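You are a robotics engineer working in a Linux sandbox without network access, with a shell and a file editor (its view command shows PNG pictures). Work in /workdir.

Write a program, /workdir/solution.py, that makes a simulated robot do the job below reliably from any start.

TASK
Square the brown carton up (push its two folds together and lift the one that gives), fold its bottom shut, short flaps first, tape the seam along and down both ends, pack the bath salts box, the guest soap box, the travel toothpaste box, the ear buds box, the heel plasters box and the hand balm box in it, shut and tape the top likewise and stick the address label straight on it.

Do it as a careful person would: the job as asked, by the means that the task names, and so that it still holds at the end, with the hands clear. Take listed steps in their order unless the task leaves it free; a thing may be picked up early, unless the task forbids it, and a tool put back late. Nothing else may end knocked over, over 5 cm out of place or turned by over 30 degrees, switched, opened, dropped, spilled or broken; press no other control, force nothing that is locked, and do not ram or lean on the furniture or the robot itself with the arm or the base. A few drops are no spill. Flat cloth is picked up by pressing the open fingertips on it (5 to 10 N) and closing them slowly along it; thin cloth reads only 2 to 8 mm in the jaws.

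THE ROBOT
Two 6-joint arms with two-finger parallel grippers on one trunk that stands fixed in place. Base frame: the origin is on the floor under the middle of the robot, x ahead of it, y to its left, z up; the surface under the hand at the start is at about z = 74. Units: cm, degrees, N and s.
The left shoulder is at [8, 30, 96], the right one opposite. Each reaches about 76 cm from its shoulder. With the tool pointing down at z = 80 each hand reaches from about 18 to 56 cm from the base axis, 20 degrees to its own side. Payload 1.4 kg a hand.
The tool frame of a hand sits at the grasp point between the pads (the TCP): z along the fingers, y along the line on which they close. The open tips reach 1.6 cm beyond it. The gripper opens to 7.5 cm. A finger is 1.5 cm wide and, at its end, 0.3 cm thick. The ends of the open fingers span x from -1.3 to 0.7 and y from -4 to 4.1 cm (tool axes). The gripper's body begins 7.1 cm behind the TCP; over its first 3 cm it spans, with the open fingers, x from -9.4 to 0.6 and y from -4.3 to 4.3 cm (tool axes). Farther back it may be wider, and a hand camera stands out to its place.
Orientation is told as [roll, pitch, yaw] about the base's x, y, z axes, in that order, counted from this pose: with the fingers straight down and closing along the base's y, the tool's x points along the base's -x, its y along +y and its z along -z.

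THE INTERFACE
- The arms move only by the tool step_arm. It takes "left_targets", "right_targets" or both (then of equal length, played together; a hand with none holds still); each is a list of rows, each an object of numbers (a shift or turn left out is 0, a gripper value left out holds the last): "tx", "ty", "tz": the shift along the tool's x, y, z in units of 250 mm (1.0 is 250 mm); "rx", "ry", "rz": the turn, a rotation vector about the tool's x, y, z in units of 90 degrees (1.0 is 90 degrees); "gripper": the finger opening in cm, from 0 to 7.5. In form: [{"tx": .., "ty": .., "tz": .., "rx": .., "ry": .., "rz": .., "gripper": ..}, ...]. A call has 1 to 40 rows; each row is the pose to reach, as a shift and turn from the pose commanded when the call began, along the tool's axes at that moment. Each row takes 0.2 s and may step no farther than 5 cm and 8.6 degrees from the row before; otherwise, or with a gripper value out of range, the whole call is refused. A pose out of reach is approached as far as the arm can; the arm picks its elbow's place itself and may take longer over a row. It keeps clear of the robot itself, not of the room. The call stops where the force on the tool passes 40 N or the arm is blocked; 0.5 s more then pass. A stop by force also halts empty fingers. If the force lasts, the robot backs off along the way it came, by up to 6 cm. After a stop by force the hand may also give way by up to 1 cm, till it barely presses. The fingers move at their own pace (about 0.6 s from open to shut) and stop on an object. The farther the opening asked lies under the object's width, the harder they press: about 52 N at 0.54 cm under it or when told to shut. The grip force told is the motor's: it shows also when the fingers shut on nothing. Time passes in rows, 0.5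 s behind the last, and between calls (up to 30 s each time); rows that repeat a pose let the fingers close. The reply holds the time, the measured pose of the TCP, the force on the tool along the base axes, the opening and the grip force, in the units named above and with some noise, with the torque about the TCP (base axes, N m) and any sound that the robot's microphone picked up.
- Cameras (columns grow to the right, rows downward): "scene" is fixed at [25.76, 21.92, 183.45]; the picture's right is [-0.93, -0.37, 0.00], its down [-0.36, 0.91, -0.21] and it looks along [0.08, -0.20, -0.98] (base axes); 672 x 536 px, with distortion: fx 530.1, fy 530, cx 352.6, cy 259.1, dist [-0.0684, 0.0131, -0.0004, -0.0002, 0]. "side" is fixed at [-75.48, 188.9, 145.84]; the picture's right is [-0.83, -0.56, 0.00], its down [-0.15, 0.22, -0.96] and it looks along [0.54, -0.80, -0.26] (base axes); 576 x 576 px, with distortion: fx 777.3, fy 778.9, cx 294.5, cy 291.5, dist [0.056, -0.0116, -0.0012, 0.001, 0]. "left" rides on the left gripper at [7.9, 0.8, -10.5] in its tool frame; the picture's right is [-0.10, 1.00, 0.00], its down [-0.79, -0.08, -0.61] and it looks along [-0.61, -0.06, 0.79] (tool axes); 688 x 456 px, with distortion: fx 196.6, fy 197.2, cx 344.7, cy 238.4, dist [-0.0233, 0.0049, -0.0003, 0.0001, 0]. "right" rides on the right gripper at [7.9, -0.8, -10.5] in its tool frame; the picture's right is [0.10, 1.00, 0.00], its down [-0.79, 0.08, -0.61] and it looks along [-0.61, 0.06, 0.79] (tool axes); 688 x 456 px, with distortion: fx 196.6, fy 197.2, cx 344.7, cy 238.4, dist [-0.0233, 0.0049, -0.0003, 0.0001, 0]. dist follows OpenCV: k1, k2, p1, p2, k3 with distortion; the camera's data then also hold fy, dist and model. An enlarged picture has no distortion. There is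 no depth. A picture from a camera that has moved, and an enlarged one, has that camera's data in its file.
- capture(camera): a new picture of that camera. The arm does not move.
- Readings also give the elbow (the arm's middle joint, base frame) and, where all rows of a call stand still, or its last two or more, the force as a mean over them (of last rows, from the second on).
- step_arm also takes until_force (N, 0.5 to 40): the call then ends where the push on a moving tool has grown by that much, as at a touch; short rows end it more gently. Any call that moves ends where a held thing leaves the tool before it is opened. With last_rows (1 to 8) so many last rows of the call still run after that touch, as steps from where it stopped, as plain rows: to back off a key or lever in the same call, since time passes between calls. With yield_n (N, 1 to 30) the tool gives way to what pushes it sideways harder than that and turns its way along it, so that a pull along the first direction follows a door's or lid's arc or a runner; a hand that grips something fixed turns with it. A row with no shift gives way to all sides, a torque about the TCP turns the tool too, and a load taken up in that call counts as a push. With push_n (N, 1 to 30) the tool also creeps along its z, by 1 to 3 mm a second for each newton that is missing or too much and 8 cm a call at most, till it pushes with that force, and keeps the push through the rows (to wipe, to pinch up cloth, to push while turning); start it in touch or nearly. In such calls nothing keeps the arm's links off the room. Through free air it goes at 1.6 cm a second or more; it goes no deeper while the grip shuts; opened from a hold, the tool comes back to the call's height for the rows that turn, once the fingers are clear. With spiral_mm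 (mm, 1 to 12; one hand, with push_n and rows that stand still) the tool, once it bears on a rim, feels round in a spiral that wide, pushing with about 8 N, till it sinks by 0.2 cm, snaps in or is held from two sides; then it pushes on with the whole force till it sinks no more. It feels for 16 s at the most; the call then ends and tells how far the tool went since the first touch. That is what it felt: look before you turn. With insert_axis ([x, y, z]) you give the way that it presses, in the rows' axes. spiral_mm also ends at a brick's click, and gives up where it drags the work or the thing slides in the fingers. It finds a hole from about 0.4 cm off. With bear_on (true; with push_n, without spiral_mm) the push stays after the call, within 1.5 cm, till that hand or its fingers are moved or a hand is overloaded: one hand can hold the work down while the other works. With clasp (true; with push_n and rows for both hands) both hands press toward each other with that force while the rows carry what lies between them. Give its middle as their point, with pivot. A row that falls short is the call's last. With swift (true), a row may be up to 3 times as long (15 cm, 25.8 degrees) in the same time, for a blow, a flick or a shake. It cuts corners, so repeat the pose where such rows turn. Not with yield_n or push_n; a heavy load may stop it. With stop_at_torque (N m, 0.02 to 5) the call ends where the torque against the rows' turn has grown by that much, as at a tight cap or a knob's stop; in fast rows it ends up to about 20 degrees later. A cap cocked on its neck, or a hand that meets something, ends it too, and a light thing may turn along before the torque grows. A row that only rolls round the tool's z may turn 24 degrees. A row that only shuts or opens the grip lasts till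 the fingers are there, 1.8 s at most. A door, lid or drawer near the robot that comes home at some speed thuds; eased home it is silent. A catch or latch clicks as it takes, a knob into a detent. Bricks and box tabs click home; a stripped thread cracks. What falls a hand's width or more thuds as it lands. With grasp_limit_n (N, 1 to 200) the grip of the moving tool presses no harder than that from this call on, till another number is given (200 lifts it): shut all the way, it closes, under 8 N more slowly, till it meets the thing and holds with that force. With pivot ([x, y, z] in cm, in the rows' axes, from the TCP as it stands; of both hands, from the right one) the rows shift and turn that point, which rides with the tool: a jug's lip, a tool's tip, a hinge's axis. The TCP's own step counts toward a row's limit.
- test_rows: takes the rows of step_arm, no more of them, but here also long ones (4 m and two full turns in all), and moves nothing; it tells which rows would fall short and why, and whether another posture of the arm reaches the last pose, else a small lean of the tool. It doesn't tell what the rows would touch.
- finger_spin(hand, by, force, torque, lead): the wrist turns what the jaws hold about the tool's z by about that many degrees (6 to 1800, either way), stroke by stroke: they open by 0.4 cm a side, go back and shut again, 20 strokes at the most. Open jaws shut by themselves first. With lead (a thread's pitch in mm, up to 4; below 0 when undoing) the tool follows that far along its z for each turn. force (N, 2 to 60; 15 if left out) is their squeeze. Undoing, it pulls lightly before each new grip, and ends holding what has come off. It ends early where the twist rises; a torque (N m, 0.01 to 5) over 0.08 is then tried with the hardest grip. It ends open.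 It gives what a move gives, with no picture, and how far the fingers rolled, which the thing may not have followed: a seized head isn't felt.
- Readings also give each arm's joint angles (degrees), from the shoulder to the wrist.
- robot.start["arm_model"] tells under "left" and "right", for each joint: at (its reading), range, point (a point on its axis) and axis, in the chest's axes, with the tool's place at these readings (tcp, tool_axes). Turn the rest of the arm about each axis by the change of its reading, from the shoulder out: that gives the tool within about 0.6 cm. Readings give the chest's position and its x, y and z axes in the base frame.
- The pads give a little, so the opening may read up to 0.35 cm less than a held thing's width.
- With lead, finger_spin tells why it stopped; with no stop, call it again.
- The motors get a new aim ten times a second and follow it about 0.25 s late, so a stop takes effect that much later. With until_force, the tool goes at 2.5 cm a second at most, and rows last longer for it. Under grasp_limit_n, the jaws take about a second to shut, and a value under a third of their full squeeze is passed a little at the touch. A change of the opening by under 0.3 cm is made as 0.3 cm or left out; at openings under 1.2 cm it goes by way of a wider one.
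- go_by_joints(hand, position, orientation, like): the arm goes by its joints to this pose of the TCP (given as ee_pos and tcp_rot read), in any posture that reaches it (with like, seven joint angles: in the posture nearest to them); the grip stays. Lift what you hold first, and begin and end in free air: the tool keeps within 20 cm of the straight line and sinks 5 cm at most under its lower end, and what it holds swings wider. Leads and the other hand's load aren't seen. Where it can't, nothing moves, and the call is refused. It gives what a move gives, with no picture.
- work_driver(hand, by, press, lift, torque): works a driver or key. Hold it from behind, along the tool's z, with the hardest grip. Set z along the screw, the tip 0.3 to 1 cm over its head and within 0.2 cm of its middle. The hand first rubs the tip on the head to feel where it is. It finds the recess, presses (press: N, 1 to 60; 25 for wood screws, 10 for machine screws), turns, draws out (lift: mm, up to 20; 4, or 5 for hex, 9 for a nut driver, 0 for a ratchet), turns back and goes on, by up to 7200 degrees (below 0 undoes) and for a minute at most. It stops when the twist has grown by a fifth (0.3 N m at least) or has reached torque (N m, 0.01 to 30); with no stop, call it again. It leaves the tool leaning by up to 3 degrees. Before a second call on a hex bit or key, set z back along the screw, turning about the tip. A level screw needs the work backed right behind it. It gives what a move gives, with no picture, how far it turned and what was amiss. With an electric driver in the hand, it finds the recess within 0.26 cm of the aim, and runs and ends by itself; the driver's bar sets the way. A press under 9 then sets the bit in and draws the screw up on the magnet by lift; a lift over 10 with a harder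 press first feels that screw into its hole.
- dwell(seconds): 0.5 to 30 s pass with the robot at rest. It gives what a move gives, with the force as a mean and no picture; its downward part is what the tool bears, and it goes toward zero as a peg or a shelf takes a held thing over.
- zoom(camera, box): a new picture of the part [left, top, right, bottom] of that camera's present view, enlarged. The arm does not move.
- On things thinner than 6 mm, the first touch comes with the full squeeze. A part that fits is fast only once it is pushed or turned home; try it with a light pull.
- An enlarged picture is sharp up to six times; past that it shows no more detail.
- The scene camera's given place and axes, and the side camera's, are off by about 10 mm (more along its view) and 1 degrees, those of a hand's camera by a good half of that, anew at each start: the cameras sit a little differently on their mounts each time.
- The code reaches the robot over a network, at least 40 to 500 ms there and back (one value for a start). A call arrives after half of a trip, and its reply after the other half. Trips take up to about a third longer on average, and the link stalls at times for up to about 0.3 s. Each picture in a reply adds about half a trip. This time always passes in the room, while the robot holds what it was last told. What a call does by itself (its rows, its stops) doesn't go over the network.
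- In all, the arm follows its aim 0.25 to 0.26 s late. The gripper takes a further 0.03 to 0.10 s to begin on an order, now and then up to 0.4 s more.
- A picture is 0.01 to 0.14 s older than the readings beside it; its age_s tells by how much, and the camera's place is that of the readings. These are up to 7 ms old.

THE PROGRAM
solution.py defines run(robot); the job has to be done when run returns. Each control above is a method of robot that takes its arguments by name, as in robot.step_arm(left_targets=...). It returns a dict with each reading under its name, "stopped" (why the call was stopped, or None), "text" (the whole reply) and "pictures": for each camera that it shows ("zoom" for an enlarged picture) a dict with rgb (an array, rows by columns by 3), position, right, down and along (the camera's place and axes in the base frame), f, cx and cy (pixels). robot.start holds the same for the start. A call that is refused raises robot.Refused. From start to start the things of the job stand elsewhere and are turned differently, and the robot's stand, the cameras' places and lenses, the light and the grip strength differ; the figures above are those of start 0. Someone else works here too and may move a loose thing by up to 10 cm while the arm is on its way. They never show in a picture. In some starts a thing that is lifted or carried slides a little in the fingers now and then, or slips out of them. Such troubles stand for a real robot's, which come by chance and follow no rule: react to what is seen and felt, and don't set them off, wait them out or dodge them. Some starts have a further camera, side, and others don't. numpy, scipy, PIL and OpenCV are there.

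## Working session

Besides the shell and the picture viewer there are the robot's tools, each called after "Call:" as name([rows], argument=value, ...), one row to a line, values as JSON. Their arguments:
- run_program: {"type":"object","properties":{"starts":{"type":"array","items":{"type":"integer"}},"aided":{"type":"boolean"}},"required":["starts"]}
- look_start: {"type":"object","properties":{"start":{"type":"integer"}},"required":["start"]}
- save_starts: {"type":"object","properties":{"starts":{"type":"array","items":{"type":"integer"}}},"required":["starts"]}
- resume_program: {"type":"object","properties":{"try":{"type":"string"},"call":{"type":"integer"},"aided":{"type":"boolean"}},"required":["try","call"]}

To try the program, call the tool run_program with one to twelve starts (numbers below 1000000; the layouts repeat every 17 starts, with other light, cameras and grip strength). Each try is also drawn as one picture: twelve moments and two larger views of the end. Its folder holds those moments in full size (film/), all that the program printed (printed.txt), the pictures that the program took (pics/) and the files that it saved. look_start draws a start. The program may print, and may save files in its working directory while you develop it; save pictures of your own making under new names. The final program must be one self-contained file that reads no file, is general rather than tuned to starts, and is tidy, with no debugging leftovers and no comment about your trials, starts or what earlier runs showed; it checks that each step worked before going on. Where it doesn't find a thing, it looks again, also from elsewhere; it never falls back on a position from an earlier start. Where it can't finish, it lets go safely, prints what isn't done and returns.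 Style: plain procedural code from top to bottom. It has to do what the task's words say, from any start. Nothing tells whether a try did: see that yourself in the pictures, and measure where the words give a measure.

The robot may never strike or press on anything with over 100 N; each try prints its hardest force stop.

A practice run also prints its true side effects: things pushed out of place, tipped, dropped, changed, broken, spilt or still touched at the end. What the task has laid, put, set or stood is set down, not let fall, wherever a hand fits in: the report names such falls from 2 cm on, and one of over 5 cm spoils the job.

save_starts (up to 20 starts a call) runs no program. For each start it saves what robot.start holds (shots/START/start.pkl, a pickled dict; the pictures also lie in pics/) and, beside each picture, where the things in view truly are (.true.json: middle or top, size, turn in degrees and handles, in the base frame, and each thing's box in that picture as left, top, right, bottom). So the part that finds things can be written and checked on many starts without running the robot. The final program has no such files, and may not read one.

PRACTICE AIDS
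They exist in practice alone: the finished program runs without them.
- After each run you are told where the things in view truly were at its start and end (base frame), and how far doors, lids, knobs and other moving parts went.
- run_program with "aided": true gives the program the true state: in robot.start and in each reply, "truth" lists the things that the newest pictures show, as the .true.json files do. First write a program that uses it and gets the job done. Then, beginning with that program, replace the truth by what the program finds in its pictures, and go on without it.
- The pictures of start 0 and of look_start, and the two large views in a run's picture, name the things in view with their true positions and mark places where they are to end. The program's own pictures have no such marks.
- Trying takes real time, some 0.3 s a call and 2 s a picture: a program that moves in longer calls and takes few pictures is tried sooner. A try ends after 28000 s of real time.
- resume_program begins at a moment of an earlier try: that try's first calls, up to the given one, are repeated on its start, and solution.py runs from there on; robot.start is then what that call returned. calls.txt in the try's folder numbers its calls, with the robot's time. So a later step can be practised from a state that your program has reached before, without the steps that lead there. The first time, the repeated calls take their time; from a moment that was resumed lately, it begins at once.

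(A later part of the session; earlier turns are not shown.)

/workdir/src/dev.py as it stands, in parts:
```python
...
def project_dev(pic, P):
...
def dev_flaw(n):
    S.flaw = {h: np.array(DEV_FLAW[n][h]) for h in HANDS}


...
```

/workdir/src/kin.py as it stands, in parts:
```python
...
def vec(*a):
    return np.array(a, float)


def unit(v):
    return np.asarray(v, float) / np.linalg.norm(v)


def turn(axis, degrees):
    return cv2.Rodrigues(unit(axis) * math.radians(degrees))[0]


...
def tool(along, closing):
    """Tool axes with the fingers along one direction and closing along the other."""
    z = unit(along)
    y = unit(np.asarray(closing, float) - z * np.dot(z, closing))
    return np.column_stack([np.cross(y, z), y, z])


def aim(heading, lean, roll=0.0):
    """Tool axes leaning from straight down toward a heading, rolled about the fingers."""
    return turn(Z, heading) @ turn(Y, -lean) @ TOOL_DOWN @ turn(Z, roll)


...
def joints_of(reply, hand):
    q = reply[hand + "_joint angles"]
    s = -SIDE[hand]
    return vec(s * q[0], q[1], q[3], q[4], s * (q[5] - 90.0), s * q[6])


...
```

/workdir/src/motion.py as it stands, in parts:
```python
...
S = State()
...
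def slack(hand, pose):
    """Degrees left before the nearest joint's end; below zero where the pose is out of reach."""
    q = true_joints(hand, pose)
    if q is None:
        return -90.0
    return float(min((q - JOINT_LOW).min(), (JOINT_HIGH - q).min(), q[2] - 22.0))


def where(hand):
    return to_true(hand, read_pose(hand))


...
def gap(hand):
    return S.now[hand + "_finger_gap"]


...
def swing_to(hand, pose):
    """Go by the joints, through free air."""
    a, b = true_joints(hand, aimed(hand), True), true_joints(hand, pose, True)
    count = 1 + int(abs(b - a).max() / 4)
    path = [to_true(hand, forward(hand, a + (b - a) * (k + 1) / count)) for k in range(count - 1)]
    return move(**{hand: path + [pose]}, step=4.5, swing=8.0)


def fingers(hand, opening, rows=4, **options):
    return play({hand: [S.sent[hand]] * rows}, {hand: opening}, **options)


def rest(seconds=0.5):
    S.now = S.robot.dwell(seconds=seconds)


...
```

```bash
cd /workdir && ls && ls exp src tools runs && wc -l src/*.py && cat src/kin.py
```

```text
build.py
exp
pics
runs
shots
solution.py
src
start0
tmp
tools
exp:
e1.py
e10.py
e11.py
e12.py
e13.py
e14.py
e15.py
e16.py
e17.py
e2.py
e3.py
e4.py
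e5.py
e6.py
e7.py
e8.py
e9.py

runs:
002_start5
003_start5
004_start5
005_start12
006_start3
006_start5
006_start9
007_start3
008_start5
009_start5
010_start5
011_start5
012_start5
013_start5
014_start5
015_start5
016_start5
017_start5
018_start5
019_start5
020_start5
021_start5
022_start5
023_start5
024_start5
025_start5
026_start5

src:
ORDER
dev.py
kin.py
motion.py

tools:
common.py
fit0.py
ik_clasp.py
ik_tape.py
kin_check.py
kin_check2.py
last.sh
mont.py
  243 src/dev.py
  128 src/kin.py
  182 src/motion.py
  553 total
import math
import time

import cv2
import numpy as np
from scipy import ndimage
from scipy.optimize import least_squares
from scipy.spatial.transform import Rotation

HANDS = ("left", "right")
SIDE = {"left": 1.0, "right": -1.0}
TABLE = 74.0
X, Y, Z = np.eye(3)
TOOL_DOWN = np.diag([-1.0, 1.0, -1.0])
JOINT_LOW = np.array([-140.0, -88.0, 2.0, -88.0, -88.0, -118.0])
JOINT_HIGH = np.array([140.0, 118.0, 175.0, 88.0, 88.0, 118.0])
JOINT_STIFFNESS = np.array([80.0, 80.0, 80.0, 11.0, 11.0, 11.0])


def vec(*a):
    return np.array(a, float)


def unit(v):
    return np.asarray(v, float) / np.linalg.norm(v)


def turn(axis, degrees):
    return cv2.Rodrigues(unit(axis) * math.radians(degrees))[0]


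def rotvec(R):
    return Rotation.from_matrix(R).as_rotvec()


def from_rotvec(v):
    return cv2.Rodrigues(np.asarray(v, float))[0]


def angle_between(A, B):
    return math.degrees(np.linalg.norm(rotvec(A.T @ B)))


def wrap(degrees, period=360.0):
    return (degrees + period / 2) % period - period / 2


def rpy(roll, pitch, yaw):
    return turn(Z, yaw) @ turn(Y, pitch) @ turn(X, roll) @ TOOL_DOWN


def to_rpy(R):
    return Rotation.from_matrix(R @ TOOL_DOWN).as_euler("xyz", degrees=True)


def tool(along, closing):
    """Tool axes with the fingers along one direction and closing along the other."""
    z = unit(along)
    y = unit(np.asarray(closing, float) - z * np.dot(z, closing))
    return np.column_stack([np.cross(y, z), y, z])


def aim(heading, lean, roll=0.0):
    """Tool axes leaning from straight down toward a heading, rolled about the fingers."""
    return turn(Z, heading) @ turn(Y, -lean) @ TOOL_DOWN @ turn(Z, roll)


def arm_base(hand):
    return vec(6.0, 30.0 * SIDE[hand], 96.0)


def joints_of(reply, hand):
    q = reply[hand + "_joint angles"]
    s = -SIDE[hand]
    return vec(s * q[0], q[1], q[3], q[4], s * (q[5] - 90.0), s * q[6])


def joint_readings(q, hand):
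    s = -SIDE[hand]
    return [float(a) for a in (s * q[0], q[1], 0.0, q[2], q[3], 90.0 + s * q[4], s * q[5])]


def arm_chain(hand, q):
    """Places of shoulder, elbow, wrist, wrist centre and TCP, and the tool's axes."""
    A = turn(Z, q[0])
    shoulder = arm_base(hand) + A @ vec(2.0, 0, 0)
    elbow = shoulder + A @ turn(Y, q[1]) @ vec(0, 0, 26.4)
    wrist = elbow + A @ turn(Y, q[1] + q[2] - 90) @ vec(24.5, 0, 6.0)
    B = A @ turn(Y, q[1] + q[2] + q[3] - 180)
    centre = wrist + B @ vec(0, 0, -7.4)
    R = B @ turn(X, -q[4]) @ turn(Z, -q[5]) @ TOOL_DOWN
    return [shoulder, elbow, wrist, centre, centre + R @ vec(4.4, 0, 16.635)], R


def forward(hand, q):
    points, R = arm_chain(hand, q)
    return points[-1], R


def inverse(hand, p, R, stretch=False):
    """Joint angles for a pose of the TCP; where it is too far, None or the stretched arm's."""
    c = p - R @ vec(4.4, 0, 16.635) - arm_base(hand)
    a = math.atan2(c[1], c[0])
    M = turn(Z, -math.degrees(a)) @ R @ TOOL_DOWN
    pitch = math.atan2(M[0, 2], M[2, 2])
    swing = math.asin(max(-1.0, min(1.0, M[1, 2])))
    roll = math.atan2(-M[1, 0], M[1, 1])
    r = math.hypot(c[0], c[1]) - 2.0 + 7.4 * math.sin(pitch)
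    h = c[2] + 7.4 * math.cos(pitch)
    upper, fore = 26.4, math.hypot(24.5, 6.0)
    cos_bend = (r * r + h * h - upper ** 2 - fore ** 2) / (2 * upper * fore)
    if abs(cos_bend) > 1:
        if not stretch:
            return None
        cos_bend = math.copysign(1.0, cos_bend)
    bend = math.acos(cos_bend)
    b = math.atan2(r, h) - math.atan2(fore * math.sin(bend), upper + fore * cos_bend)
    e = bend + math.atan2(6.0, 24.5)
    return np.degrees([a, b, e, pitch + math.pi - b - e, swing, roll])


def jacobian(hand, q):
    """Rows for the six joints: the TCP's way (m) and turn for a radian of each."""
    (shoulder, elbow, wrist, centre, p), R = arm_chain(hand, q)
    A = turn(Z, q[0])
    joints = [(arm_base(hand), Z), (shoulder, A @ Y), (elbow, A @ Y), (wrist, A @ Y),
              (centre, -A @ turn(Y, q[1] + q[2] + q[3] - 180) @ X), (centre, R @ Z)]
    return np.array([np.r_[np.cross(axis, p - point) / 100, axis] for point, axis in joints])
```

```bash
cd /workdir && cat src/motion.py && cat build.py
```

```text
# ---------------------------------------------------------------- moving the arms

class State:
    """What the program knows: the robot, its last readings and what has been measured."""


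S = State()


class Trouble(Exception):
    """A step did not work and cannot be made good."""


def begin(robot):
    S.robot = robot
    S.now = robot.start
    S.flaw = {hand: np.zeros(18) for hand in HANDS}
    S.sent = {hand: read_pose(hand) for hand in HANDS}
    S.goal = {}
    S.load = {hand: (0.0, np.zeros(3)) for hand in HANDS}


def read_pose(hand):
    return np.array(S.now[hand + "_ee_pos"], float), rpy(*S.now[hand + "_tcp_rot"])


def to_true(hand, pose, flaw=None):
    """Where the tool truly is when the motors read this pose.

    A flaw holds six joint offsets, the camera mount's shift and turn, and the arm base's."""
    flaw = S.flaw[hand] if flaw is None else flaw
    p, R = forward(hand, inverse(hand, *pose, stretch=True) + flaw[:6])
    tilt = from_rotvec(np.radians(flaw[15:18]))
    return arm_base(hand) + flaw[12:15] + tilt @ (p - arm_base(hand)), tilt @ R


def true_joints(hand, pose, stretch=False):
    """The joint readings that put the tool truly at this pose."""
    flaw = S.flaw[hand]
    tilt = from_rotvec(np.radians(flaw[15:18])).T
    p = arm_base(hand) + tilt @ (pose[0] - arm_base(hand) - flaw[12:15])
    q = inverse(hand, p, tilt @ pose[1], stretch)
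    return None if q is None else q - flaw[:6]


def to_read(hand, pose):
    """The pose to send for a true one; its third part, if any, is a force and torque to exert there."""
    q = true_joints(hand, pose, stretch=True)
    weight, centre = S.load[hand]
    effort = wrench(weight * Z, pose[1] @ centre) + (pose[2] if len(pose) > 2 else 0)
    return forward(hand, q + np.degrees(jacobian(hand, q) @ effort / JOINT_STIFFNESS))


def wrench(push, lever):
    return np.r_[push, np.cross(lever, push) / 100]


def placed(point, R, offset, push=(0, 0, 0)):
    """The pose that puts a point riding with the tool at a place, where it exerts a force."""
    return point - R @ offset, R, wrench(push, R @ offset)


def slack(hand, pose):
    """Degrees left before the nearest joint's end; below zero where the pose is out of reach."""
    q = true_joints(hand, pose)
    if q is None:
        return -90.0
    return float(min((q - JOINT_LOW).min(), (JOINT_HIGH - q).min(), q[2] - 22.0))


def where(hand):
    return to_true(hand, read_pose(hand))


def aimed(hand):
    return S.goal.get(hand) or to_true(hand, S.sent[hand])


def gap(hand):
    return S.now[hand + "_finger_gap"]


def force(hand):
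    return np.array(S.now[hand + "_ft_force"], float)


def between(a, b, t):
    """The pose a fraction t of the way from pose a to pose b."""
    push = sum(share * pose[2] for share, pose in ((1 - t, a), (t, b)) if len(pose) > 2)
    return a[0] + t * (b[0] - a[0]), a[1] @ from_rotvec(t * rotvec(a[1].T @ b[1])), push + np.zeros(6)


def as_row(origin, pose):
    shift = origin[1].T @ (pose[0] - origin[0]) / 25.0
    spin = rotvec(origin[1].T @ pose[1]) / (math.pi / 2)
    return dict(zip(("tx", "ty", "tz", "rx", "ry", "rz"), map(float, (*shift, *spin))))


def move(left=None, right=None, step=2.0, swing=6.0, grip=None, hold=0, **options):
    """Lead the hands through lists of true poses; true if nothing stopped them."""
    paths = {hand: path for hand, path in (("left", left), ("right", right)) if path}
    rows = {hand: [] for hand in paths}
    last = {hand: aimed(hand) for hand in paths}
    for k in range(max(len(path) for path in paths.values())):
        goal = {hand: path[min(k, len(path) - 1)] for hand, path in paths.items()}
        ends = [(to_read(h, last[h]), to_read(h, goal[h])) for h in paths]
        count = max(max(np.linalg.norm(b[0] - a[0]) / step, angle_between(a[1], b[1]) / swing) for a, b in ends)
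        count = max(1, math.ceil(count - 1e-6))
        for hand in paths:
            rows[hand] += [to_read(hand, between(last[hand], goal[hand], (i + 1) / count))
                           for i in range(count)]
        last = goal
    S.goal.update(last)
    return play({hand: poses + poses[-1:] * hold for hand, poses in rows.items()}, grip, **options)


def play(rows, grip=None, **options):
    """Send poses, as the motors read them, in as few calls as they allow."""
    total = len(next(iter(rows.values())))
    first = 0
    while first < total:
        end = min(total, first + 40)
        for hand in rows:
            for k in range(first + 1, end):
                if angle_between(S.sent[hand][1], rows[hand][k][1]) > 150:
                    end = k
                    break
        call = {}
        for hand in rows:
            call[hand + "_targets"] = [as_row(S.sent[hand], pose) for pose in rows[hand][first:end]]
            if grip and hand in grip:
                call[hand + "_targets"][0]["gripper"] = float(grip[hand])
        S.now = S.robot.step_arm(**call, **options)
        for hand in rows:
            if S.now["stopped"]:
                S.sent[hand] = nearest_on([S.sent[hand]] + rows[hand][first:end], read_pose(hand))
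                S.goal.pop(hand, None)
            else:
                S.sent[hand] = rows[hand][end - 1]
        if S.now["stopped"]:
            return False
        first = end
    return True


def nearest_on(path, pose):
    """The pose on a path that lies nearest to the given one."""
    options = [between(a, b, t)[:2] for a, b in zip(path, path[1:]) for t in np.linspace(0, 1, 11)]
    return min(options, key=lambda o: np.linalg.norm(o[0] - pose[0]) + 0.1 * angle_between(o[1], pose[1]))


def swing_to(hand, pose):
    """Go by the joints, through free air."""
    a, b = true_joints(hand, aimed(hand), True), true_joints(hand, pose, True)
    count = 1 + int(abs(b - a).max() / 4)
    path = [to_true(hand, forward(hand, a + (b - a) * (k + 1) / count)) for k in range(count - 1)]
    return move(**{hand: path + [pose]}, step=4.5, swing=8.0)


def fingers(hand, opening, rows=4, **options):
    return play({hand: [S.sent[hand]] * rows}, {hand: opening}, **options)


def rest(seconds=0.5):
    S.now = S.robot.dwell(seconds=seconds)


def settle(tolerance=0.15, **goals):
    """Make up for what the soft joints fall short of these poses, in free air."""
    for _ in range(4):
        paths = {}
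        for hand, goal in goals.items():
            p, R = where(hand)
            if np.linalg.norm(goal[0] - p) > tolerance or angle_between(goal[1], R) > 6 * tolerance:
                sent = aimed(hand)
                paths[hand] = [(sent[0] + 0.9 * (goal[0] - p),
                                from_rotvec(0.9 * rotvec(goal[1] @ R.T)) @ sent[1])]
        if not paths:
            return
        move(**paths)
#!/usr/bin/env python3
"""build.py exp.py [checkpoint.pkl] -> solution.py (dev build)"""
import sys, os, pickle, base64
parts = [p.strip() for p in open('src/ORDER').read().split()]
src = ''.join(open(f'src/{p}.py').read() for p in parts) + open('src/dev.py').read()
resume = 'None'
if len(sys.argv) > 2:
    raw = open(sys.argv[2], 'rb').read()
    n = pickle.loads(raw)[0]
    print('resume', os.path.dirname(sys.argv[2]), 'call', n)
    resume = f'__import__("base64").b64decode({base64.b64encode(raw)!r})'
src += '\n\n' + open(sys.argv[1]).read()
src += f'''

def run(robot):
    resume = {resume}
    dev_begin(robot, resume)
    if not resume:
        dev_cams(robot)
    try:
        main()
    except Exception:
        traceback.print_exc(file=__import__("sys").stdout)
    checkpoint("end")
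'''
open('solution.py', 'w').write(src)
compile(src, 'solution.py', 'exec')
```

```bash
cd /workdir && cat src/dev.py && cat exp/e15.py && cat exp/e17.py
```

```text
# ---------------------------------------------------------------- DEV harness
import pickle, os, traceback
from PIL import Image
np.set_printoptions(precision=2, suppress=True, linewidth=200, legacy="1.25")


class Counter:
    def __init__(self, robot, n=0):
        self._r = robot; self.n = n; self.start = robot.start; self.Refused = robot.Refused
        self.truth = {}
        self._t(robot.start)

    def _t(self, r):
        if r.get("truth"):
            self.truth = {k: t for k, t in self.truth.items() if "now" not in t}
        for t in r.get("truth") or []:
            self.truth[t["name"]] = t

    def __getattr__(self, name):
        f = getattr(self._r, name)
        def call(**k):
            try:
                r = f(**k)
            finally:
                self.n += 1
            self._t(r)
            for key in r:
                if "sound" in key or "heard" in key: print(f"  [call {self.n} {key}: {r[key]}]")
            if r.get("stopped"):
                print(f"  [call {self.n} {name}: {r['stopped'][:110]}]")
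            return r
        return call


def checkpoint(name):
    d = {k: v for k, v in S.__dict__.items() if k != "robot"}
    d["now"] = {k: v for k, v in S.now.items() if k != "pictures"}
    pickle.dump((S.robot.n, d), open(f"ck_{name}.pkl", "wb"))
    print(f"== checkpoint {name} at call {S.robot.n} t={S.now['clock']}")


def dev_begin(robot, resume=None):
    if resume:
        n, d = pickle.loads(resume)
        S.__dict__.update(d)
        S.robot = Counter(robot, n)
        S.__dict__.setdefault('load', {h: (0.0, np.zeros(3)) for h in HANDS})
        S.goal = {h: g if len(g) < 3 else (g[0], g[1], np.r_[g[2], np.zeros(6 - len(g[2]))]) for h, g in S.goal.items()}
    else:
        begin(Counter(robot))


def show(tag="", hands=HANDS):
    for h in hands:
        p, R = where(h); a = aimed(h)
        print(f"{S.robot.n} {tag} {h[0]} tip={(p + R @ TIP0).round(1)} lag={(a[0] - p).round(1)} F={force(h).round(0)} gap={gap(h)}".replace("  ", " "))


def project_dev(pic, P):
    A = np.array([pic["right"], pic["down"], pic["along"]])
    c = (np.atleast_2d(P) - pic["position"]) @ A.T
    x = c[:, :2] / c[:, 2:]
    if "dist" in pic:
        r2 = (x ** 2).sum(1, keepdims=True)
        x = x * (1 + pic["dist"][0] * r2 + pic["dist"][1] * r2 ** 2)
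    return x * pic["f"] + [pic["cx"], pic["cy"]]


def snap(name, centre=None, size=40, cams=("scene", "side")):
    """Save enlarged pictures round a point."""
    ims = []
    for cam in cams:
        if cam in ("left", "right"):
            ims.append(S.robot.capture(camera=cam)["pictures"][cam]["rgb"]); continue
        if cam not in S.cams:
            continue
        c = S.cams[cam]
        u = project_dev(c, centre)[0]
        w = size / np.linalg.norm(np.array(centre) - c["position"]) * c["f"] / 2
        H, W = c["shape"]
        u = np.clip(u, [w, w * 0.8], [W - w, H - w * 0.8])
        box = [int(max(0, u[0] - w)), int(max(0, u[1] - w * 0.8)), int(min(W, u[0] + w)), int(min(H, u[1] + w * 0.8))]
        ims.append(S.robot.zoom(camera=cam, box=box)["pictures"]["zoom"]["rgb"])
    ims = [cv2.resize(i, (int(i.shape[1] * 480 / i.shape[0]), 480), interpolation=cv2.INTER_AREA) for i in ims]
    Image.fromarray(np.hstack(ims)).save(f"s_{name}.png")


def dev_cams(robot):
    S.cams = {k: dict({a: b for a, b in p.items() if a != "rgb"}, shape=p["rgb"].shape[:2]) for k, p in robot.start["pictures"].items() if k in ("scene", "side")}


def carton_truth(tag="", refresh=True):
    T = S.robot.truth
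    out = []
    c = T.get("brown carton")
    if c:
        out.append(f"C {c['centre']} yaw {c['yaw']} tilt {c['tilt']}")
    for k, t in sorted(T.items()):
        if "now" in t:
            out.append("".join(w[0] for w in k.split()[2:]) + f"={t['now']:.0f}")
    print("   T", tag, " ".join(out))


def close_up(name, hand, point, size):
    """Enlarged hand camera picture round a point."""
    c = S.robot.capture(camera=hand)["pictures"][hand]
    u = project_dev(c, point)[0]
    w = size / np.linalg.norm(np.array(point) - c["position"]) * c["f"] / 2
    H, W = c["rgb"].shape[:2]
    box = [int(max(0, u[0] - w)), int(max(0, u[1] - w * 0.75)), int(min(W, u[0] + w)), int(min(H, u[1] + w * 0.75))]
    try:
        z = S.robot.zoom(camera=hand, box=box)["pictures"]["zoom"]
    except Exception as e:
        print("zoom failed", box, e); z = c
    Image.fromarray(z["rgb"]).save(f"s_{name}.png")
    return z


TIP0 = vec(-0.3, 0, 1.6)


def tp(p, R, F=np.zeros(3), tip=TIP0):
    return placed(np.array(p, float), R, tip, F)


def theta():
    T = S.robot.truth
    for k, t in T.items():
        if k.endswith("left wall") or k.endswith("right wall"): return t["now"]
        if k.endswith("back wall"): return round(180 - t["now"], 1)


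def look(tag=""):
    S.robot.truth = {}
    for c in S.cams:
        S.robot.capture(camera=c)
    carton_truth(tag)


DEV_FLAW = {5: {'left': [-0.37, 0.13, 0.82, -1.18, -1.64, -0.31, 1.19, -0.23, -1.32, -0.06, -0.0, 0.06, 0.01, -0.23, 0.19, 0.16, -0.29, -0.09], 'right': [-0.0, -0.76, 1.48, -2.72, 0.21, -0.03, -0.72, 0.24, -0.02, 0.11, -0.7, -0.03, -0.35, 0.16, 0.3, -0.46, -0.4, -0.0]}, 3: {'left': [-0.04, 1.27, -0.53, -0.17, -0.16, 4.14, -0.69, 0.56, 1.04, -0.71, -0.46, 0.21, -0.27, -0.14, 0.3, -0.04, -0.35, -0.01], 'right': [0.4, -0.1, 1.24, -0.88, 0.87, 7.08, -1.11, 0.29, 1.06, 0.18, -0.32, 0.37, 0.14, -0.72, 0.14, -0.07, -0.9, 0.1]}, 9: {'left': [-0.42, -0.06, 0.19, -1.52, -2.53, -2.87, -0.1, -0.01, -0.28, 0.16, 0.13, -0.23, -0.69, -0.29, -0.0, 0.26, -0.51, -0.1], 'right': [0.34, 0.07, 0.73, -1.53, 1.29, -1.33, 1.68, 0.33, -1.1, -0.52, 0.34, -0.24, -0.14, 0.26, 0.32, -0.21, -0.09, 0.08]}}


def dev_flaw(n):
    S.flaw = {h: np.array(DEV_FLAW[n][h]) for h in HANDS}


def jlog(h):
    q = joints_of(S.now, h); qc = inverse(h, *S.sent[h], stretch=True)
    tau = jacobian(h, q) @ np.r_[force(h), S.now[h + "_ft_torque"]]
    S.__dict__.setdefault("jl", []).append((h, q, qc, tau))


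def frame():
    c=S.robot.truth['brown carton']; C=np.array(c['centre']); C[2]=74
    u=turn(Z,c['yaw'])@X
    return C,u,np.cross(Z,u),turn(Z,c['yaw']+90)
def cs(th): return math.cos(math.radians(th)), math.sin(math.radians(th))
def corner(B,u,th,r=15):
    c,s=cs(th)
    return B+r*(c*u+s*Z)+0.4*Z+0.35*(s*u-c*Z)


ROLLER = vec(14.17, -5.05, 0)
def gun_axes(s, beta):
    c, n = cs(beta)
    gx = -(n * s + c * Z); gy = -c * s + n * Z
    return np.column_stack([gx, gy, np.cross(gx, gy)])
def gun_pose(roller, G, F=np.zeros(3)):
    gp, gR = S.grip
    return placed(roller, G @ gR, gR.T @ (ROLLER - gp), F)
def gun_truth(tag=''):
    t = S.robot.truth.get('red tape gun')
    p, R = where('right'); G = R @ S.grip[1].T; o = p - G @ S.grip[0]
    print(f"{S.robot.n} {tag} gun", t and (t['centre'], t['yaw'], t['tilt']), 'model', o.round(1), 'roller', (o + G @ ROLLER).round(1), 'F', force('right').round(0), 'gap', gap('right'))
def see(point, size=25):
    c = S.cams['scene']; u = project_dev(c, point)[0]
    w = size / np.linalg.norm(np.array(point) - c["position"]) * c["f"] / 2
    H, W = c["shape"]; u = np.clip(u, [w, w * 0.8], [W - w, H - w * 0.8])
    S.robot.zoom(camera='scene', box=[int(u[0] - w), int(u[1] - w * 0.8), int(u[0] + w), int(u[1] + w * 0.8)])
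def cam_pose(hand, eye, target, up):
    """tool pose that puts the hand camera at eye, with target ~25 deg above the picture centre (clear of the fingers)."""
    a = unit(target - eye); y = unit(np.cross(up, a))
    z = turn(y, 20) @ a
    R = tool(z, y)
    return eye - R @ vec(7.9, 0.8 * SIDE[hand], -10.5), R
def best_view(hand, eye, target):
    opts = []
    for a in range(0, 360, 10):
        d = unit(target - eye); e = unit(np.cross(d, [0.3, 0.2, 1]))
        P = cam_pose(hand, eye, target, turn(d, a) @ e)
        opts.append((min(slack(hand, P), 25) + 0.1 * min(P[0][2], 88), P))
    return max(opts, key=lambda o: o[0])[1]
def box_truth(refresh=True, tag=None):
    """centre and axes (e1 to the right wall, e2 to the front wall, e3 to the top) of the squared carton"""
    if refresh:
        S.robot.truth = {}
        for c in list(S.cams) + (list(HANDS) if refresh == 2 else []): S.robot.capture(camera=c)
    T = S.robot.truth; A = []; B = []
    W = {'left': vec(-11.17, 0, 0), 'right': vec(11.17, 0, 0), 'front': vec(0, 7.67, 0), 'back': vec(0, -7.67, 0)}
    if 'brown carton' in T: A.append(W['front']); B.append(T['brown carton']['centre'])
    if 'brown carton inside' in T: A.append(vec(0, 0, -4.5)); B.append(T['brown carton inside']['top'])
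    for w, p in W.items():
        if f'brown carton {w} wall' in T: A.append(p); B.append(T[f'brown carton {w} wall']['centre'])
        for e, s in (('top', 1), ('bottom', -1)):
            t = T.get(f'brown carton {w} {e} flap')
            if t: A.append(p + s * (4.7 if w in ('left', 'right') else 5.05) * Z); B.append(t['pivot'])
    A = np.array(A); B = np.array(B)
    R = Rotation.align_vectors(B - B.mean(0), A - A.mean(0))[0].as_matrix()
    O = B.mean(0) - R @ A.mean(0)
    if tag is not None:
        print(f"{S.robot.n} B {tag} O={O.round(1)} e1={R[:,0].round(2)} e3={R[:,2].round(2)} err={abs(A @ R.T + O - B).max():.1f} " +
              " ".join("".join(w[0] for w in k.split()[2:]) + f"={t['now']:.0f}" for k, t in sorted(T.items()) if 'now' in t))
    return O, R
def clasp_pose(O,a,e,side,ang,flip,F=0,out=0):
    inward=a*side
    R=tool(cs(ang)[0]*inward+cs(ang)[1]*e,np.cross(a,e))
    if ((R@X)@inward>0)!=flip: R=R@turn(Z,180)
    return tp(O-inward*(11.35+out),R,F*inward)
def tip(h0,h1,w0,to=None,F=7,snaps=True,sign=1):
    O,K=box_truth(tag='before'); a=K[:,0]*np.sign(-K[1,0]); a=unit(a*[1,1,0]); f=np.cross(Z,a)
    to=O if to is None else to
    cfg={}
    def P(h,t,up,F,out=0,c=None):
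        ang,t0,flip=c or cfg[h]
        o=O+(to-O)*t/90; o[2]=74+h0*cs(t)[0]+max(w0*cs(t)[1],0)*(1 if t<89 else h1/w0)+up
        tt=t0+(t if sign>0 else 90-t)
        return clasp_pose(o,a,cs(tt)[0]*f-cs(tt)[1]*Z,SIDE[h],ang,flip,F,out)
    for h in HANDS:
        best=max((min(slack(h,P(h,t,1,0,0,(ang,t0,flip))) for t in (0,22,45,67,90)),ang,t0,flip) for ang in (20,30,40) for t0 in range(20,61,10) for flip in (0,1))
        cfg[h]=best[1:]; print(h,best)
    for h in HANDS: swing_to(h,P(h,0,6,0,7))
    play({h:[S.sent[h]]*3 for h in HANDS},{'left':6,'right':6})
    def both(seq,**k): move(*[[P(h,*s) for s in seq] for h in HANDS],**k)
    both([(0,0,0,3),(0,0,0,0.7)]); both([(0,0,F)],step=0.7,hold=2); box_truth(tag='clasped'); show()
    if snaps: snap('b',O,60)
    for t in (0,15,30,45,60,75,90):
        both([(t,3,F)],step=1.5,swing=4,hold=1); box_truth(tag=t,refresh=False); show()
        if t in (0,30): snap(f'b{t}',O,50)
    both([(90,-0.7,F)],step=1,hold=2); box_truth(tag='down')
    both([(90,-0.3,0),(90,0,0,5)],step=1); box_truth(tag='free')
    if snaps: snap('c',O,60)
def square():
    C,u,v,G=frame(); A0=C-11*u
    zl=0.2
    RL=G@rpy(-30,-8,0)
    RRf=lambda tilt,lean: G@turn(X,tilt)@turn(Y,-lean)@TOOL_DOWN@turn(Z,-90)
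    RR=RRf(15,10); print(RR@X)
    BACK=vec(-1.3,0,1.6)
    A=A0; B=A+22*u
    swing_to('left',tp(A-1.5*u+8*Z,RL)); swing_to('right',tp(B+16.5*u+8*Z,RR,tip=BACK))
    move([tp(A-1.5*u+3*Z,RL)],[tp(B+16.5*u+3*Z,RR,tip=BACK)])
    move([tp(A-1*u+zl*Z,RL,-3*Z),tp(A+zl*Z,RL,6*u-2*Z)],[tp(B+16.5*u+0.2*Z,RR,-2*Z,BACK),tp(B+15*u+0.3*Z,RR,-6*u,BACK)],step=0.7,hold=1); show()
    for th,F,sh,zl,tilt,Fz in ((0,10,0,.2,15,0),(9,12,0,.2,15,0),(9,22,0,.2,15,0),(15,18,0,.2,15,0),(25,12,0,.2,15,0),(35,8,0,.2,13,0),(50,6,0,.2,10,0),(65,5,0,.3,5,0),(85,4,0,.9,0,0),(90,4,7.5,.9,0,0),(105,4,7.5,.6,-5,2),(120,2,7.5,.6,-8,6)):
        A=A0+sh*u; B=A+22*u
        deep=min(1.5,0.6+th/40)
        K=B+15*(cs(th)[0]*u+cs(th)[1]*Z)+0.9*Z+0.35*cs(th)[1]*u
        RR=RRf(tilt,10+min(th,70)*0.3)
        if th>60: RL=G@rpy(-30-(th-60)/3,-8,0)
        d=unit(A-K); c=BACK+deep*vec(-0.7,0,-1)
        L=tp(A+zl*Z-0.35*cs(th)[1]*u,RL,-F*d*[1,1,0]-2*Z*(th<60)); R_=tp(K,RR,F*d-Fz*Z,c)
        move([L],[R_],step=1); carton_truth(f'{th} {slack("right",R_):.0f} {(aimed("right")[0]-where("right")[0]).round(1)}')
    snap('a',B,50)
    checkpoint('press')
    move([tp(A+zl*Z+14*unit(Z-u),RL)]); carton_truth('alone')
    for th,Fz in ((130,7),(138,6),(125,4),(110,2),(95,1),(85,0)):
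        K=B+15*(cs(th)[0]*u+cs(th)[1]*Z)+0.6*Z+0.35*cs(th)[1]*u
        move(right=[tp(K,RR,-Fz*Z,c)],step=1,hold=1); carton_truth(th)
    move(right=[tp(K+5*u+3*Z,RR,tip=c)]); carton_truth('free')
def main():
    dev_flaw(5)
    play({h:[S.sent[h]]*4 for h in HANDS},{'left':0,'right':0})
    square()
def main():
    p,R=where('right'); move(right=[(p+vec(-5,-8,3),R)])
    O,K=box_truth(tag='before'); a=K[:,0]; a=unit(a*[1,1,0]); f=np.cross(Z,a)
    cfg={'left':(30,30,0),'right':(40,20,1)}
    def P(h,t,up,F,out=0):
        ang,t0,flip=cfg[h]; tt=t0+t
        return clasp_pose(O+(up+1.5)*Z,a,cs(tt)[0]*f-cs(tt)[1]*Z,SIDE[h],ang,flip,F,out)
    def both(seq,**k): move(*[[P(h,*s) for s in seq] for h in HANDS],**k)
    for h in HANDS: swing_to(h,P(h,0,6,0,7))
    play({h:[S.sent[h]]*3 for h in HANDS},{'left':6,'right':6})
    for F in (7,7,11,15):
        both([(0,0,0,3),(0,0,0,0.7)]); both([(0,0,F)],step=0.7,hold=2)
        for t,up in ((0,3),(0,7),(15,7),(0,7)):
            both([(t,up,F)],step=1.5,swing=4,hold=2); o,k=box_truth(refresh=False); print(F,t,up,'z',o[2].round(1),'tilt',round(math.degrees(k[2,2])),theta(),[(where(h)[0][2].round(1),force(h)[1]) for h in HANDS])
        both([(0,-0.5,F),(0,0,0,0)],step=1); both([(0,0,0,3)])
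        O,K=box_truth(refresh=False); a=unit(K[:,0]*[1,1,0]); f=np.cross(Z,a)
```

View /workdir/start0/pics/000_scene.png

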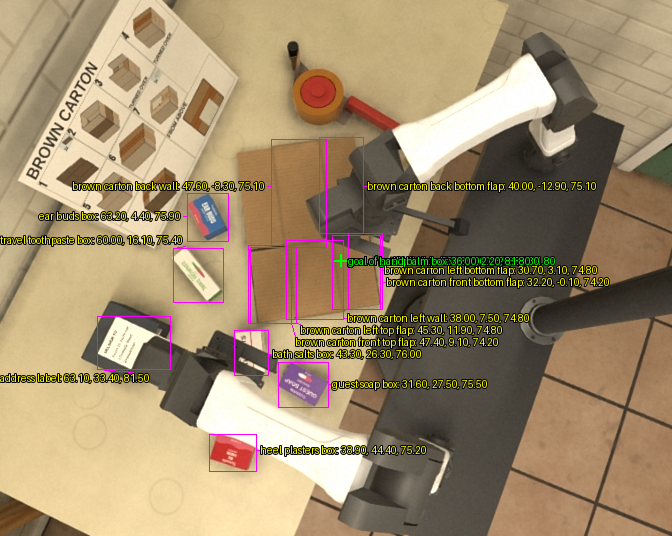

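```bash
cd /workdir && ls runs/023_start5 runs/026_start5 && python3 -c "
import json
t=json.load(open('shots/5/pics/000_scene.true.json')) if __import__('os').path.exists('shots/5/pics/000_scene.true.json') else None
print(json.dumps(t)[:6000])
"; ls shots/5 shots/5/pics
```

```text
runs/023_start5:
calls.txt
ck_end.pkl
ck_press.pkl
film
film.png
pics
printed.txt
s_a.png
solution.py

runs/026_start5:
calls.txt
ck_end.pkl
film
film.png
pics
printed.txt
solution.py
{"time_s": 0.0, "things": [{"name": "brown carton", "centre": [50.3, 3.5, 74.2], "size": [22.0, 10.1, 0.4], "yaw": -90.0, "tilt": 0, "foot_top_z": [74.0, 74.3]}, {"name": "bath salts box", "centre": [52.3, 31.6, 76.0], "size": [8.8, 5.2, 4.0], "yaw": -140.0, "tilt": 0, "foot_top_z": [74.0, 78.0], "box": [165, 219, 211, 270]}, {"name": "brown carton inside", "top": [45.8, 3.5, 81.8], "size": [20.8, 13.8], "yaw": -90.0}, {"name": "guest soap box", "centre": [43.6, 20.6, 75.5], "size": [8.2, 5.2, 3.0], "yaw": 149.0, "tilt": 0, "foot_top_z": [74.0, 77.0], "box": [255, 282, 269, 291]}, {"name": "travel toothpaste box", "centre": [70.2, 3.2, 75.4], "size": [11.5, 3.4, 2.8], "yaw": -93.0, "tilt": 0, "foot_top_z": [74.0, 76.8], "box": [324, 158, 387, 187]}, {"name": "ear buds box", "centre": [60.4, -30.4, 75.9], "size": [7.8, 4.8, 3.8], "yaw": 28.0, "tilt": 0, "foot_top_z": [74.0, 77.8], "box": [510, 209, 557, 262]}, {"name": "heel plasters box", "centre": [54.5, 46.1, 75.2], "size": [7.5, 5.0, 2.4], "yaw": -149.0, "tilt": 0, "foot_top_z": [74.0, 76.4], "box": [98, 208, 140, 256]}, {"name": "hand balm box", "centre": [46.7, -31.2, 76.0], "size": [5.6, 4.8, 4.0], "yaw": -75.0, "tilt": 0, "foot_top_z": [74.0, 78.0], "box": [515, 290, 559, 325]}, {"name": "address label", "centre": [69.8, 25.5, 81.5], "size": [7.6, 11.4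, 0.0], "yaw": -74.0, "tilt": 0, "foot_top_z": [81.4, 81.6], "box": [208, 120, 258, 183]}, {"name": "brown carton back bottom flap", "centre": [41.3, -11.5, 75.1], "handles": [[38.4, -15.0, 75.1]], "moves": "turns", "axis": [0.0, -1.0, 0.0], "pivot": [45.2, -11.5, 75.1], "now": 0.0, "shut_open": [90.0, 0.0], "box": [361, 303, 416, 351]}, {"name": "brown carton right bottom flap", "centre": [41.7, -15.0, 74.4], "handles": [[38.8, -12.6, 74.4]], "moves": "turns", "axis": [0.0, 1.0, -0.03], "pivot": [45.5, -15.0, 74.4], "now": -0.0, "shut_open": [90.0, 0.0]}, {"name": "brown carton back wall", "centre": [50.2, -11.5, 75.1], "moves": "turns", "axis": [-1.0, 0.0, 0.0], "pivot": [50.2, -22.5, 74.9], "now": 178.0, "shut_open": [90.0, 0.0], "box": [362, 249, 489, 306]}, {"name": "brown carton front bottom flap", "centre": [41.4, 3.5, 74.2], "handles": [[38.4, 7.1, 74.2]], "moves": "turns", "axis": [0.0, 1.0, 0.0], "pivot": [45.2, 3.5, 74.2], "now": 0.0, "shut_open": [90.0, 0.0], "box": [276, 304, 395, 349]}, {"name": "brown carton left bottom flap", "centre": [41.8, 7.0, 74.8], "handles": [[38.8, 4.6, 74.9]], "moves": "turns", "axis": [0.0, -1.0, 0.03], "pivot": [45.6, 7.0, 74.8], "now": 0.0, "shut_open": [90.0, 0.0], "box": [276, 294, 361, 343]}, {"name": "brown carton left wall", "centre": [50.3, 7.0, 74.8], "moves": "turns", "axis": [-1.0, 0.0, 0.0], "pivot": [50.2, -0.5, 74.9], "now": 2.0, "shut_open": [90.0, 0.0], "box": [280, 244, 367, 301]}, {"name": "brown carton back top flap", "centre": [59.1, -11.5, 75.1], "handles": [[62.1, -11.5, 75.1]], "moves": "turns", "axis": [0.0, 1.0, 0.0], "pivot": [55.3, -11.5, 75.1], "now": 0.0, "shut_open": [90.0, 0.0], "box": [369, 210, 488, 259]}]}
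shots/5:
pics
start.pkl

shots/5/pics:
000_left.json
000_left.png
000_left.true.json
000_right.json
000_right.png
000_right.true.json
000_scene.json
000_scene.png
000_scene.true.json
000_side.json
000_side.png
000_side.true.json
```

```bash
cd /workdir && cat > exp/e18.py <<'EOF'
def main():
    dev_flaw(5)
    out=[]
    def shot(n):
        p,R=where('right'); rest(0.5); p,R=where('right')
        c=S.cams['scene']; P=p+R@vec(0,0,-10); u=project_dev(c,P)[0]
        w=19/np.linalg.norm(P-c['position'])*c['f']
        z=S.robot.zoom(camera='scene',box=[int(u[0]-w),int(u[1]-w*.8),int(u[0]+w),int(u[1]+w*.8)])['pictures']['zoom']
        out.append((n,z,p,R,gap('right'),joints_of(S.now,'right')))
    swing_to('left',(vec(15,58,100),aim(70,30)))
    c=S.cams['scene']; print(c['position'])
    P=vec(45,0,105); d=unit(P-c['position'])
    z=unit(np.cross(d,turn(Z,-50)@X)); z*=np.sign(z[0]); print(z)
    for n,R in (('a',tool(z,d)),('b',tool(z,np.cross(d,z)*np.sign(np.cross(d,z)[1])))):
        print(slack('right',(P,R)))
        swing_to('right',(P,R))
        for g in (7.5,0):
            fingers('right',g,rows=5); shot(n+str(g))
    pickle.dump(out,open('hand.pkl','wb'))
EOF
python3 build.py exp/e18.py; cat tools/mont.py tools/last.sh tools/common.py
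```

```text
import sys
from PIL import Image, ImageDraw
def mont(files,out,cols=2,w=None):
    ims=[Image.open(f).convert('RGB') for f in files]
    if w: ims=[i.resize((w,int(i.height*w/i.width)),Image.LANCZOS) for i in ims]
    W=max(i.width for i in ims);H=max(i.height for i in ims)
    rows=(len(ims)+cols-1)//cols
    M=Image.new('RGB',(W*cols,H*rows))
    for k,i in enumerate(ims):
        ImageDraw.Draw(i).text((3,3),files[k].split('/')[-1],fill=(0,255,255))
        M.paste(i,((k%cols)*W,(k//cols)*H))
    M.save(out)
if __name__=='__main__':
    mont(sys.argv[4:],sys.argv[1],int(sys.argv[2]),int(sys.argv[3]) or None)
#!/bin/bash
# last.sh cols width pattern : montage of the last run's snapshots
P=$(ls -d /workdir/runs/* | sort -V | tail -1); python3 /workdir/tools/mont.py /workdir/tmp/a.png ${1:-2} ${2:-0} $(ls -tr $P/s_${3:-}*.png | sort -V)
import json, pickle, sys, glob, os
for _p in open('/workdir/src/ORDER').read().split():
    exec(open(f'/workdir/src/{_p}.py').read())
from PIL import Image
np.set_printoptions(precision=2, suppress=True, linewidth=200, legacy="1.25")
def load_pic(path):
    d=json.load(open(path.replace('.png','.json')))
    d={k:(np.array(v,float) if isinstance(v,list) else v) for k,v in d.items()}
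    d['rgb']=np.array(Image.open(path).convert('RGB'))
    return d
def proj0(pic,P):
    A=np.array([pic["right"],pic["down"],pic["along"]])
    c=(P-pic["position"])@A.T
    x=c[...,:2]/c[...,2:]
    if "dist" in pic:
        r2=(x**2).sum(-1,keepdims=True); x=x*(1+pic["dist"][0]*r2+pic["dist"][1]*r2**2)
    return x*pic["f"]+[pic["cx"],pic["cy"]]
def ortho0(pic,o,yaw,xr,yr,z,s=30,grid=True):
    xs=np.arange(xr[0],xr[1],1/s); ys=np.arange(yr[1],yr[0],-1/s)
    gx,gy=np.meshgrid(xs,ys)
    P=np.stack([gx,gy,gx*0],-1)@turn(Z,yaw).T+[o[0],o[1],z]
    u=proj0(pic,P).astype(np.float32)
    im=cv2.remap(pic['rgb'],u[...,0],u[...,1],cv2.INTER_LINEAR)
    if grid:
        for x in range(int(np.ceil(xr[0])),int(xr[1])+1):
            for y in range(int(np.ceil(yr[0])),int(yr[1])+1):
                cv2.circle(im,(int((x-xr[0])*s),int((yr[1]-y)*s)),2 if (x%5==0 and y%5==0) else 1,(0,255,255) if (x%5==0 or y%5==0) else (0,0,255),-1)
        cv2.circle(im,(int((-xr[0])*s),int((yr[1])*s)),6,(0,255,0),1)
    return im
```

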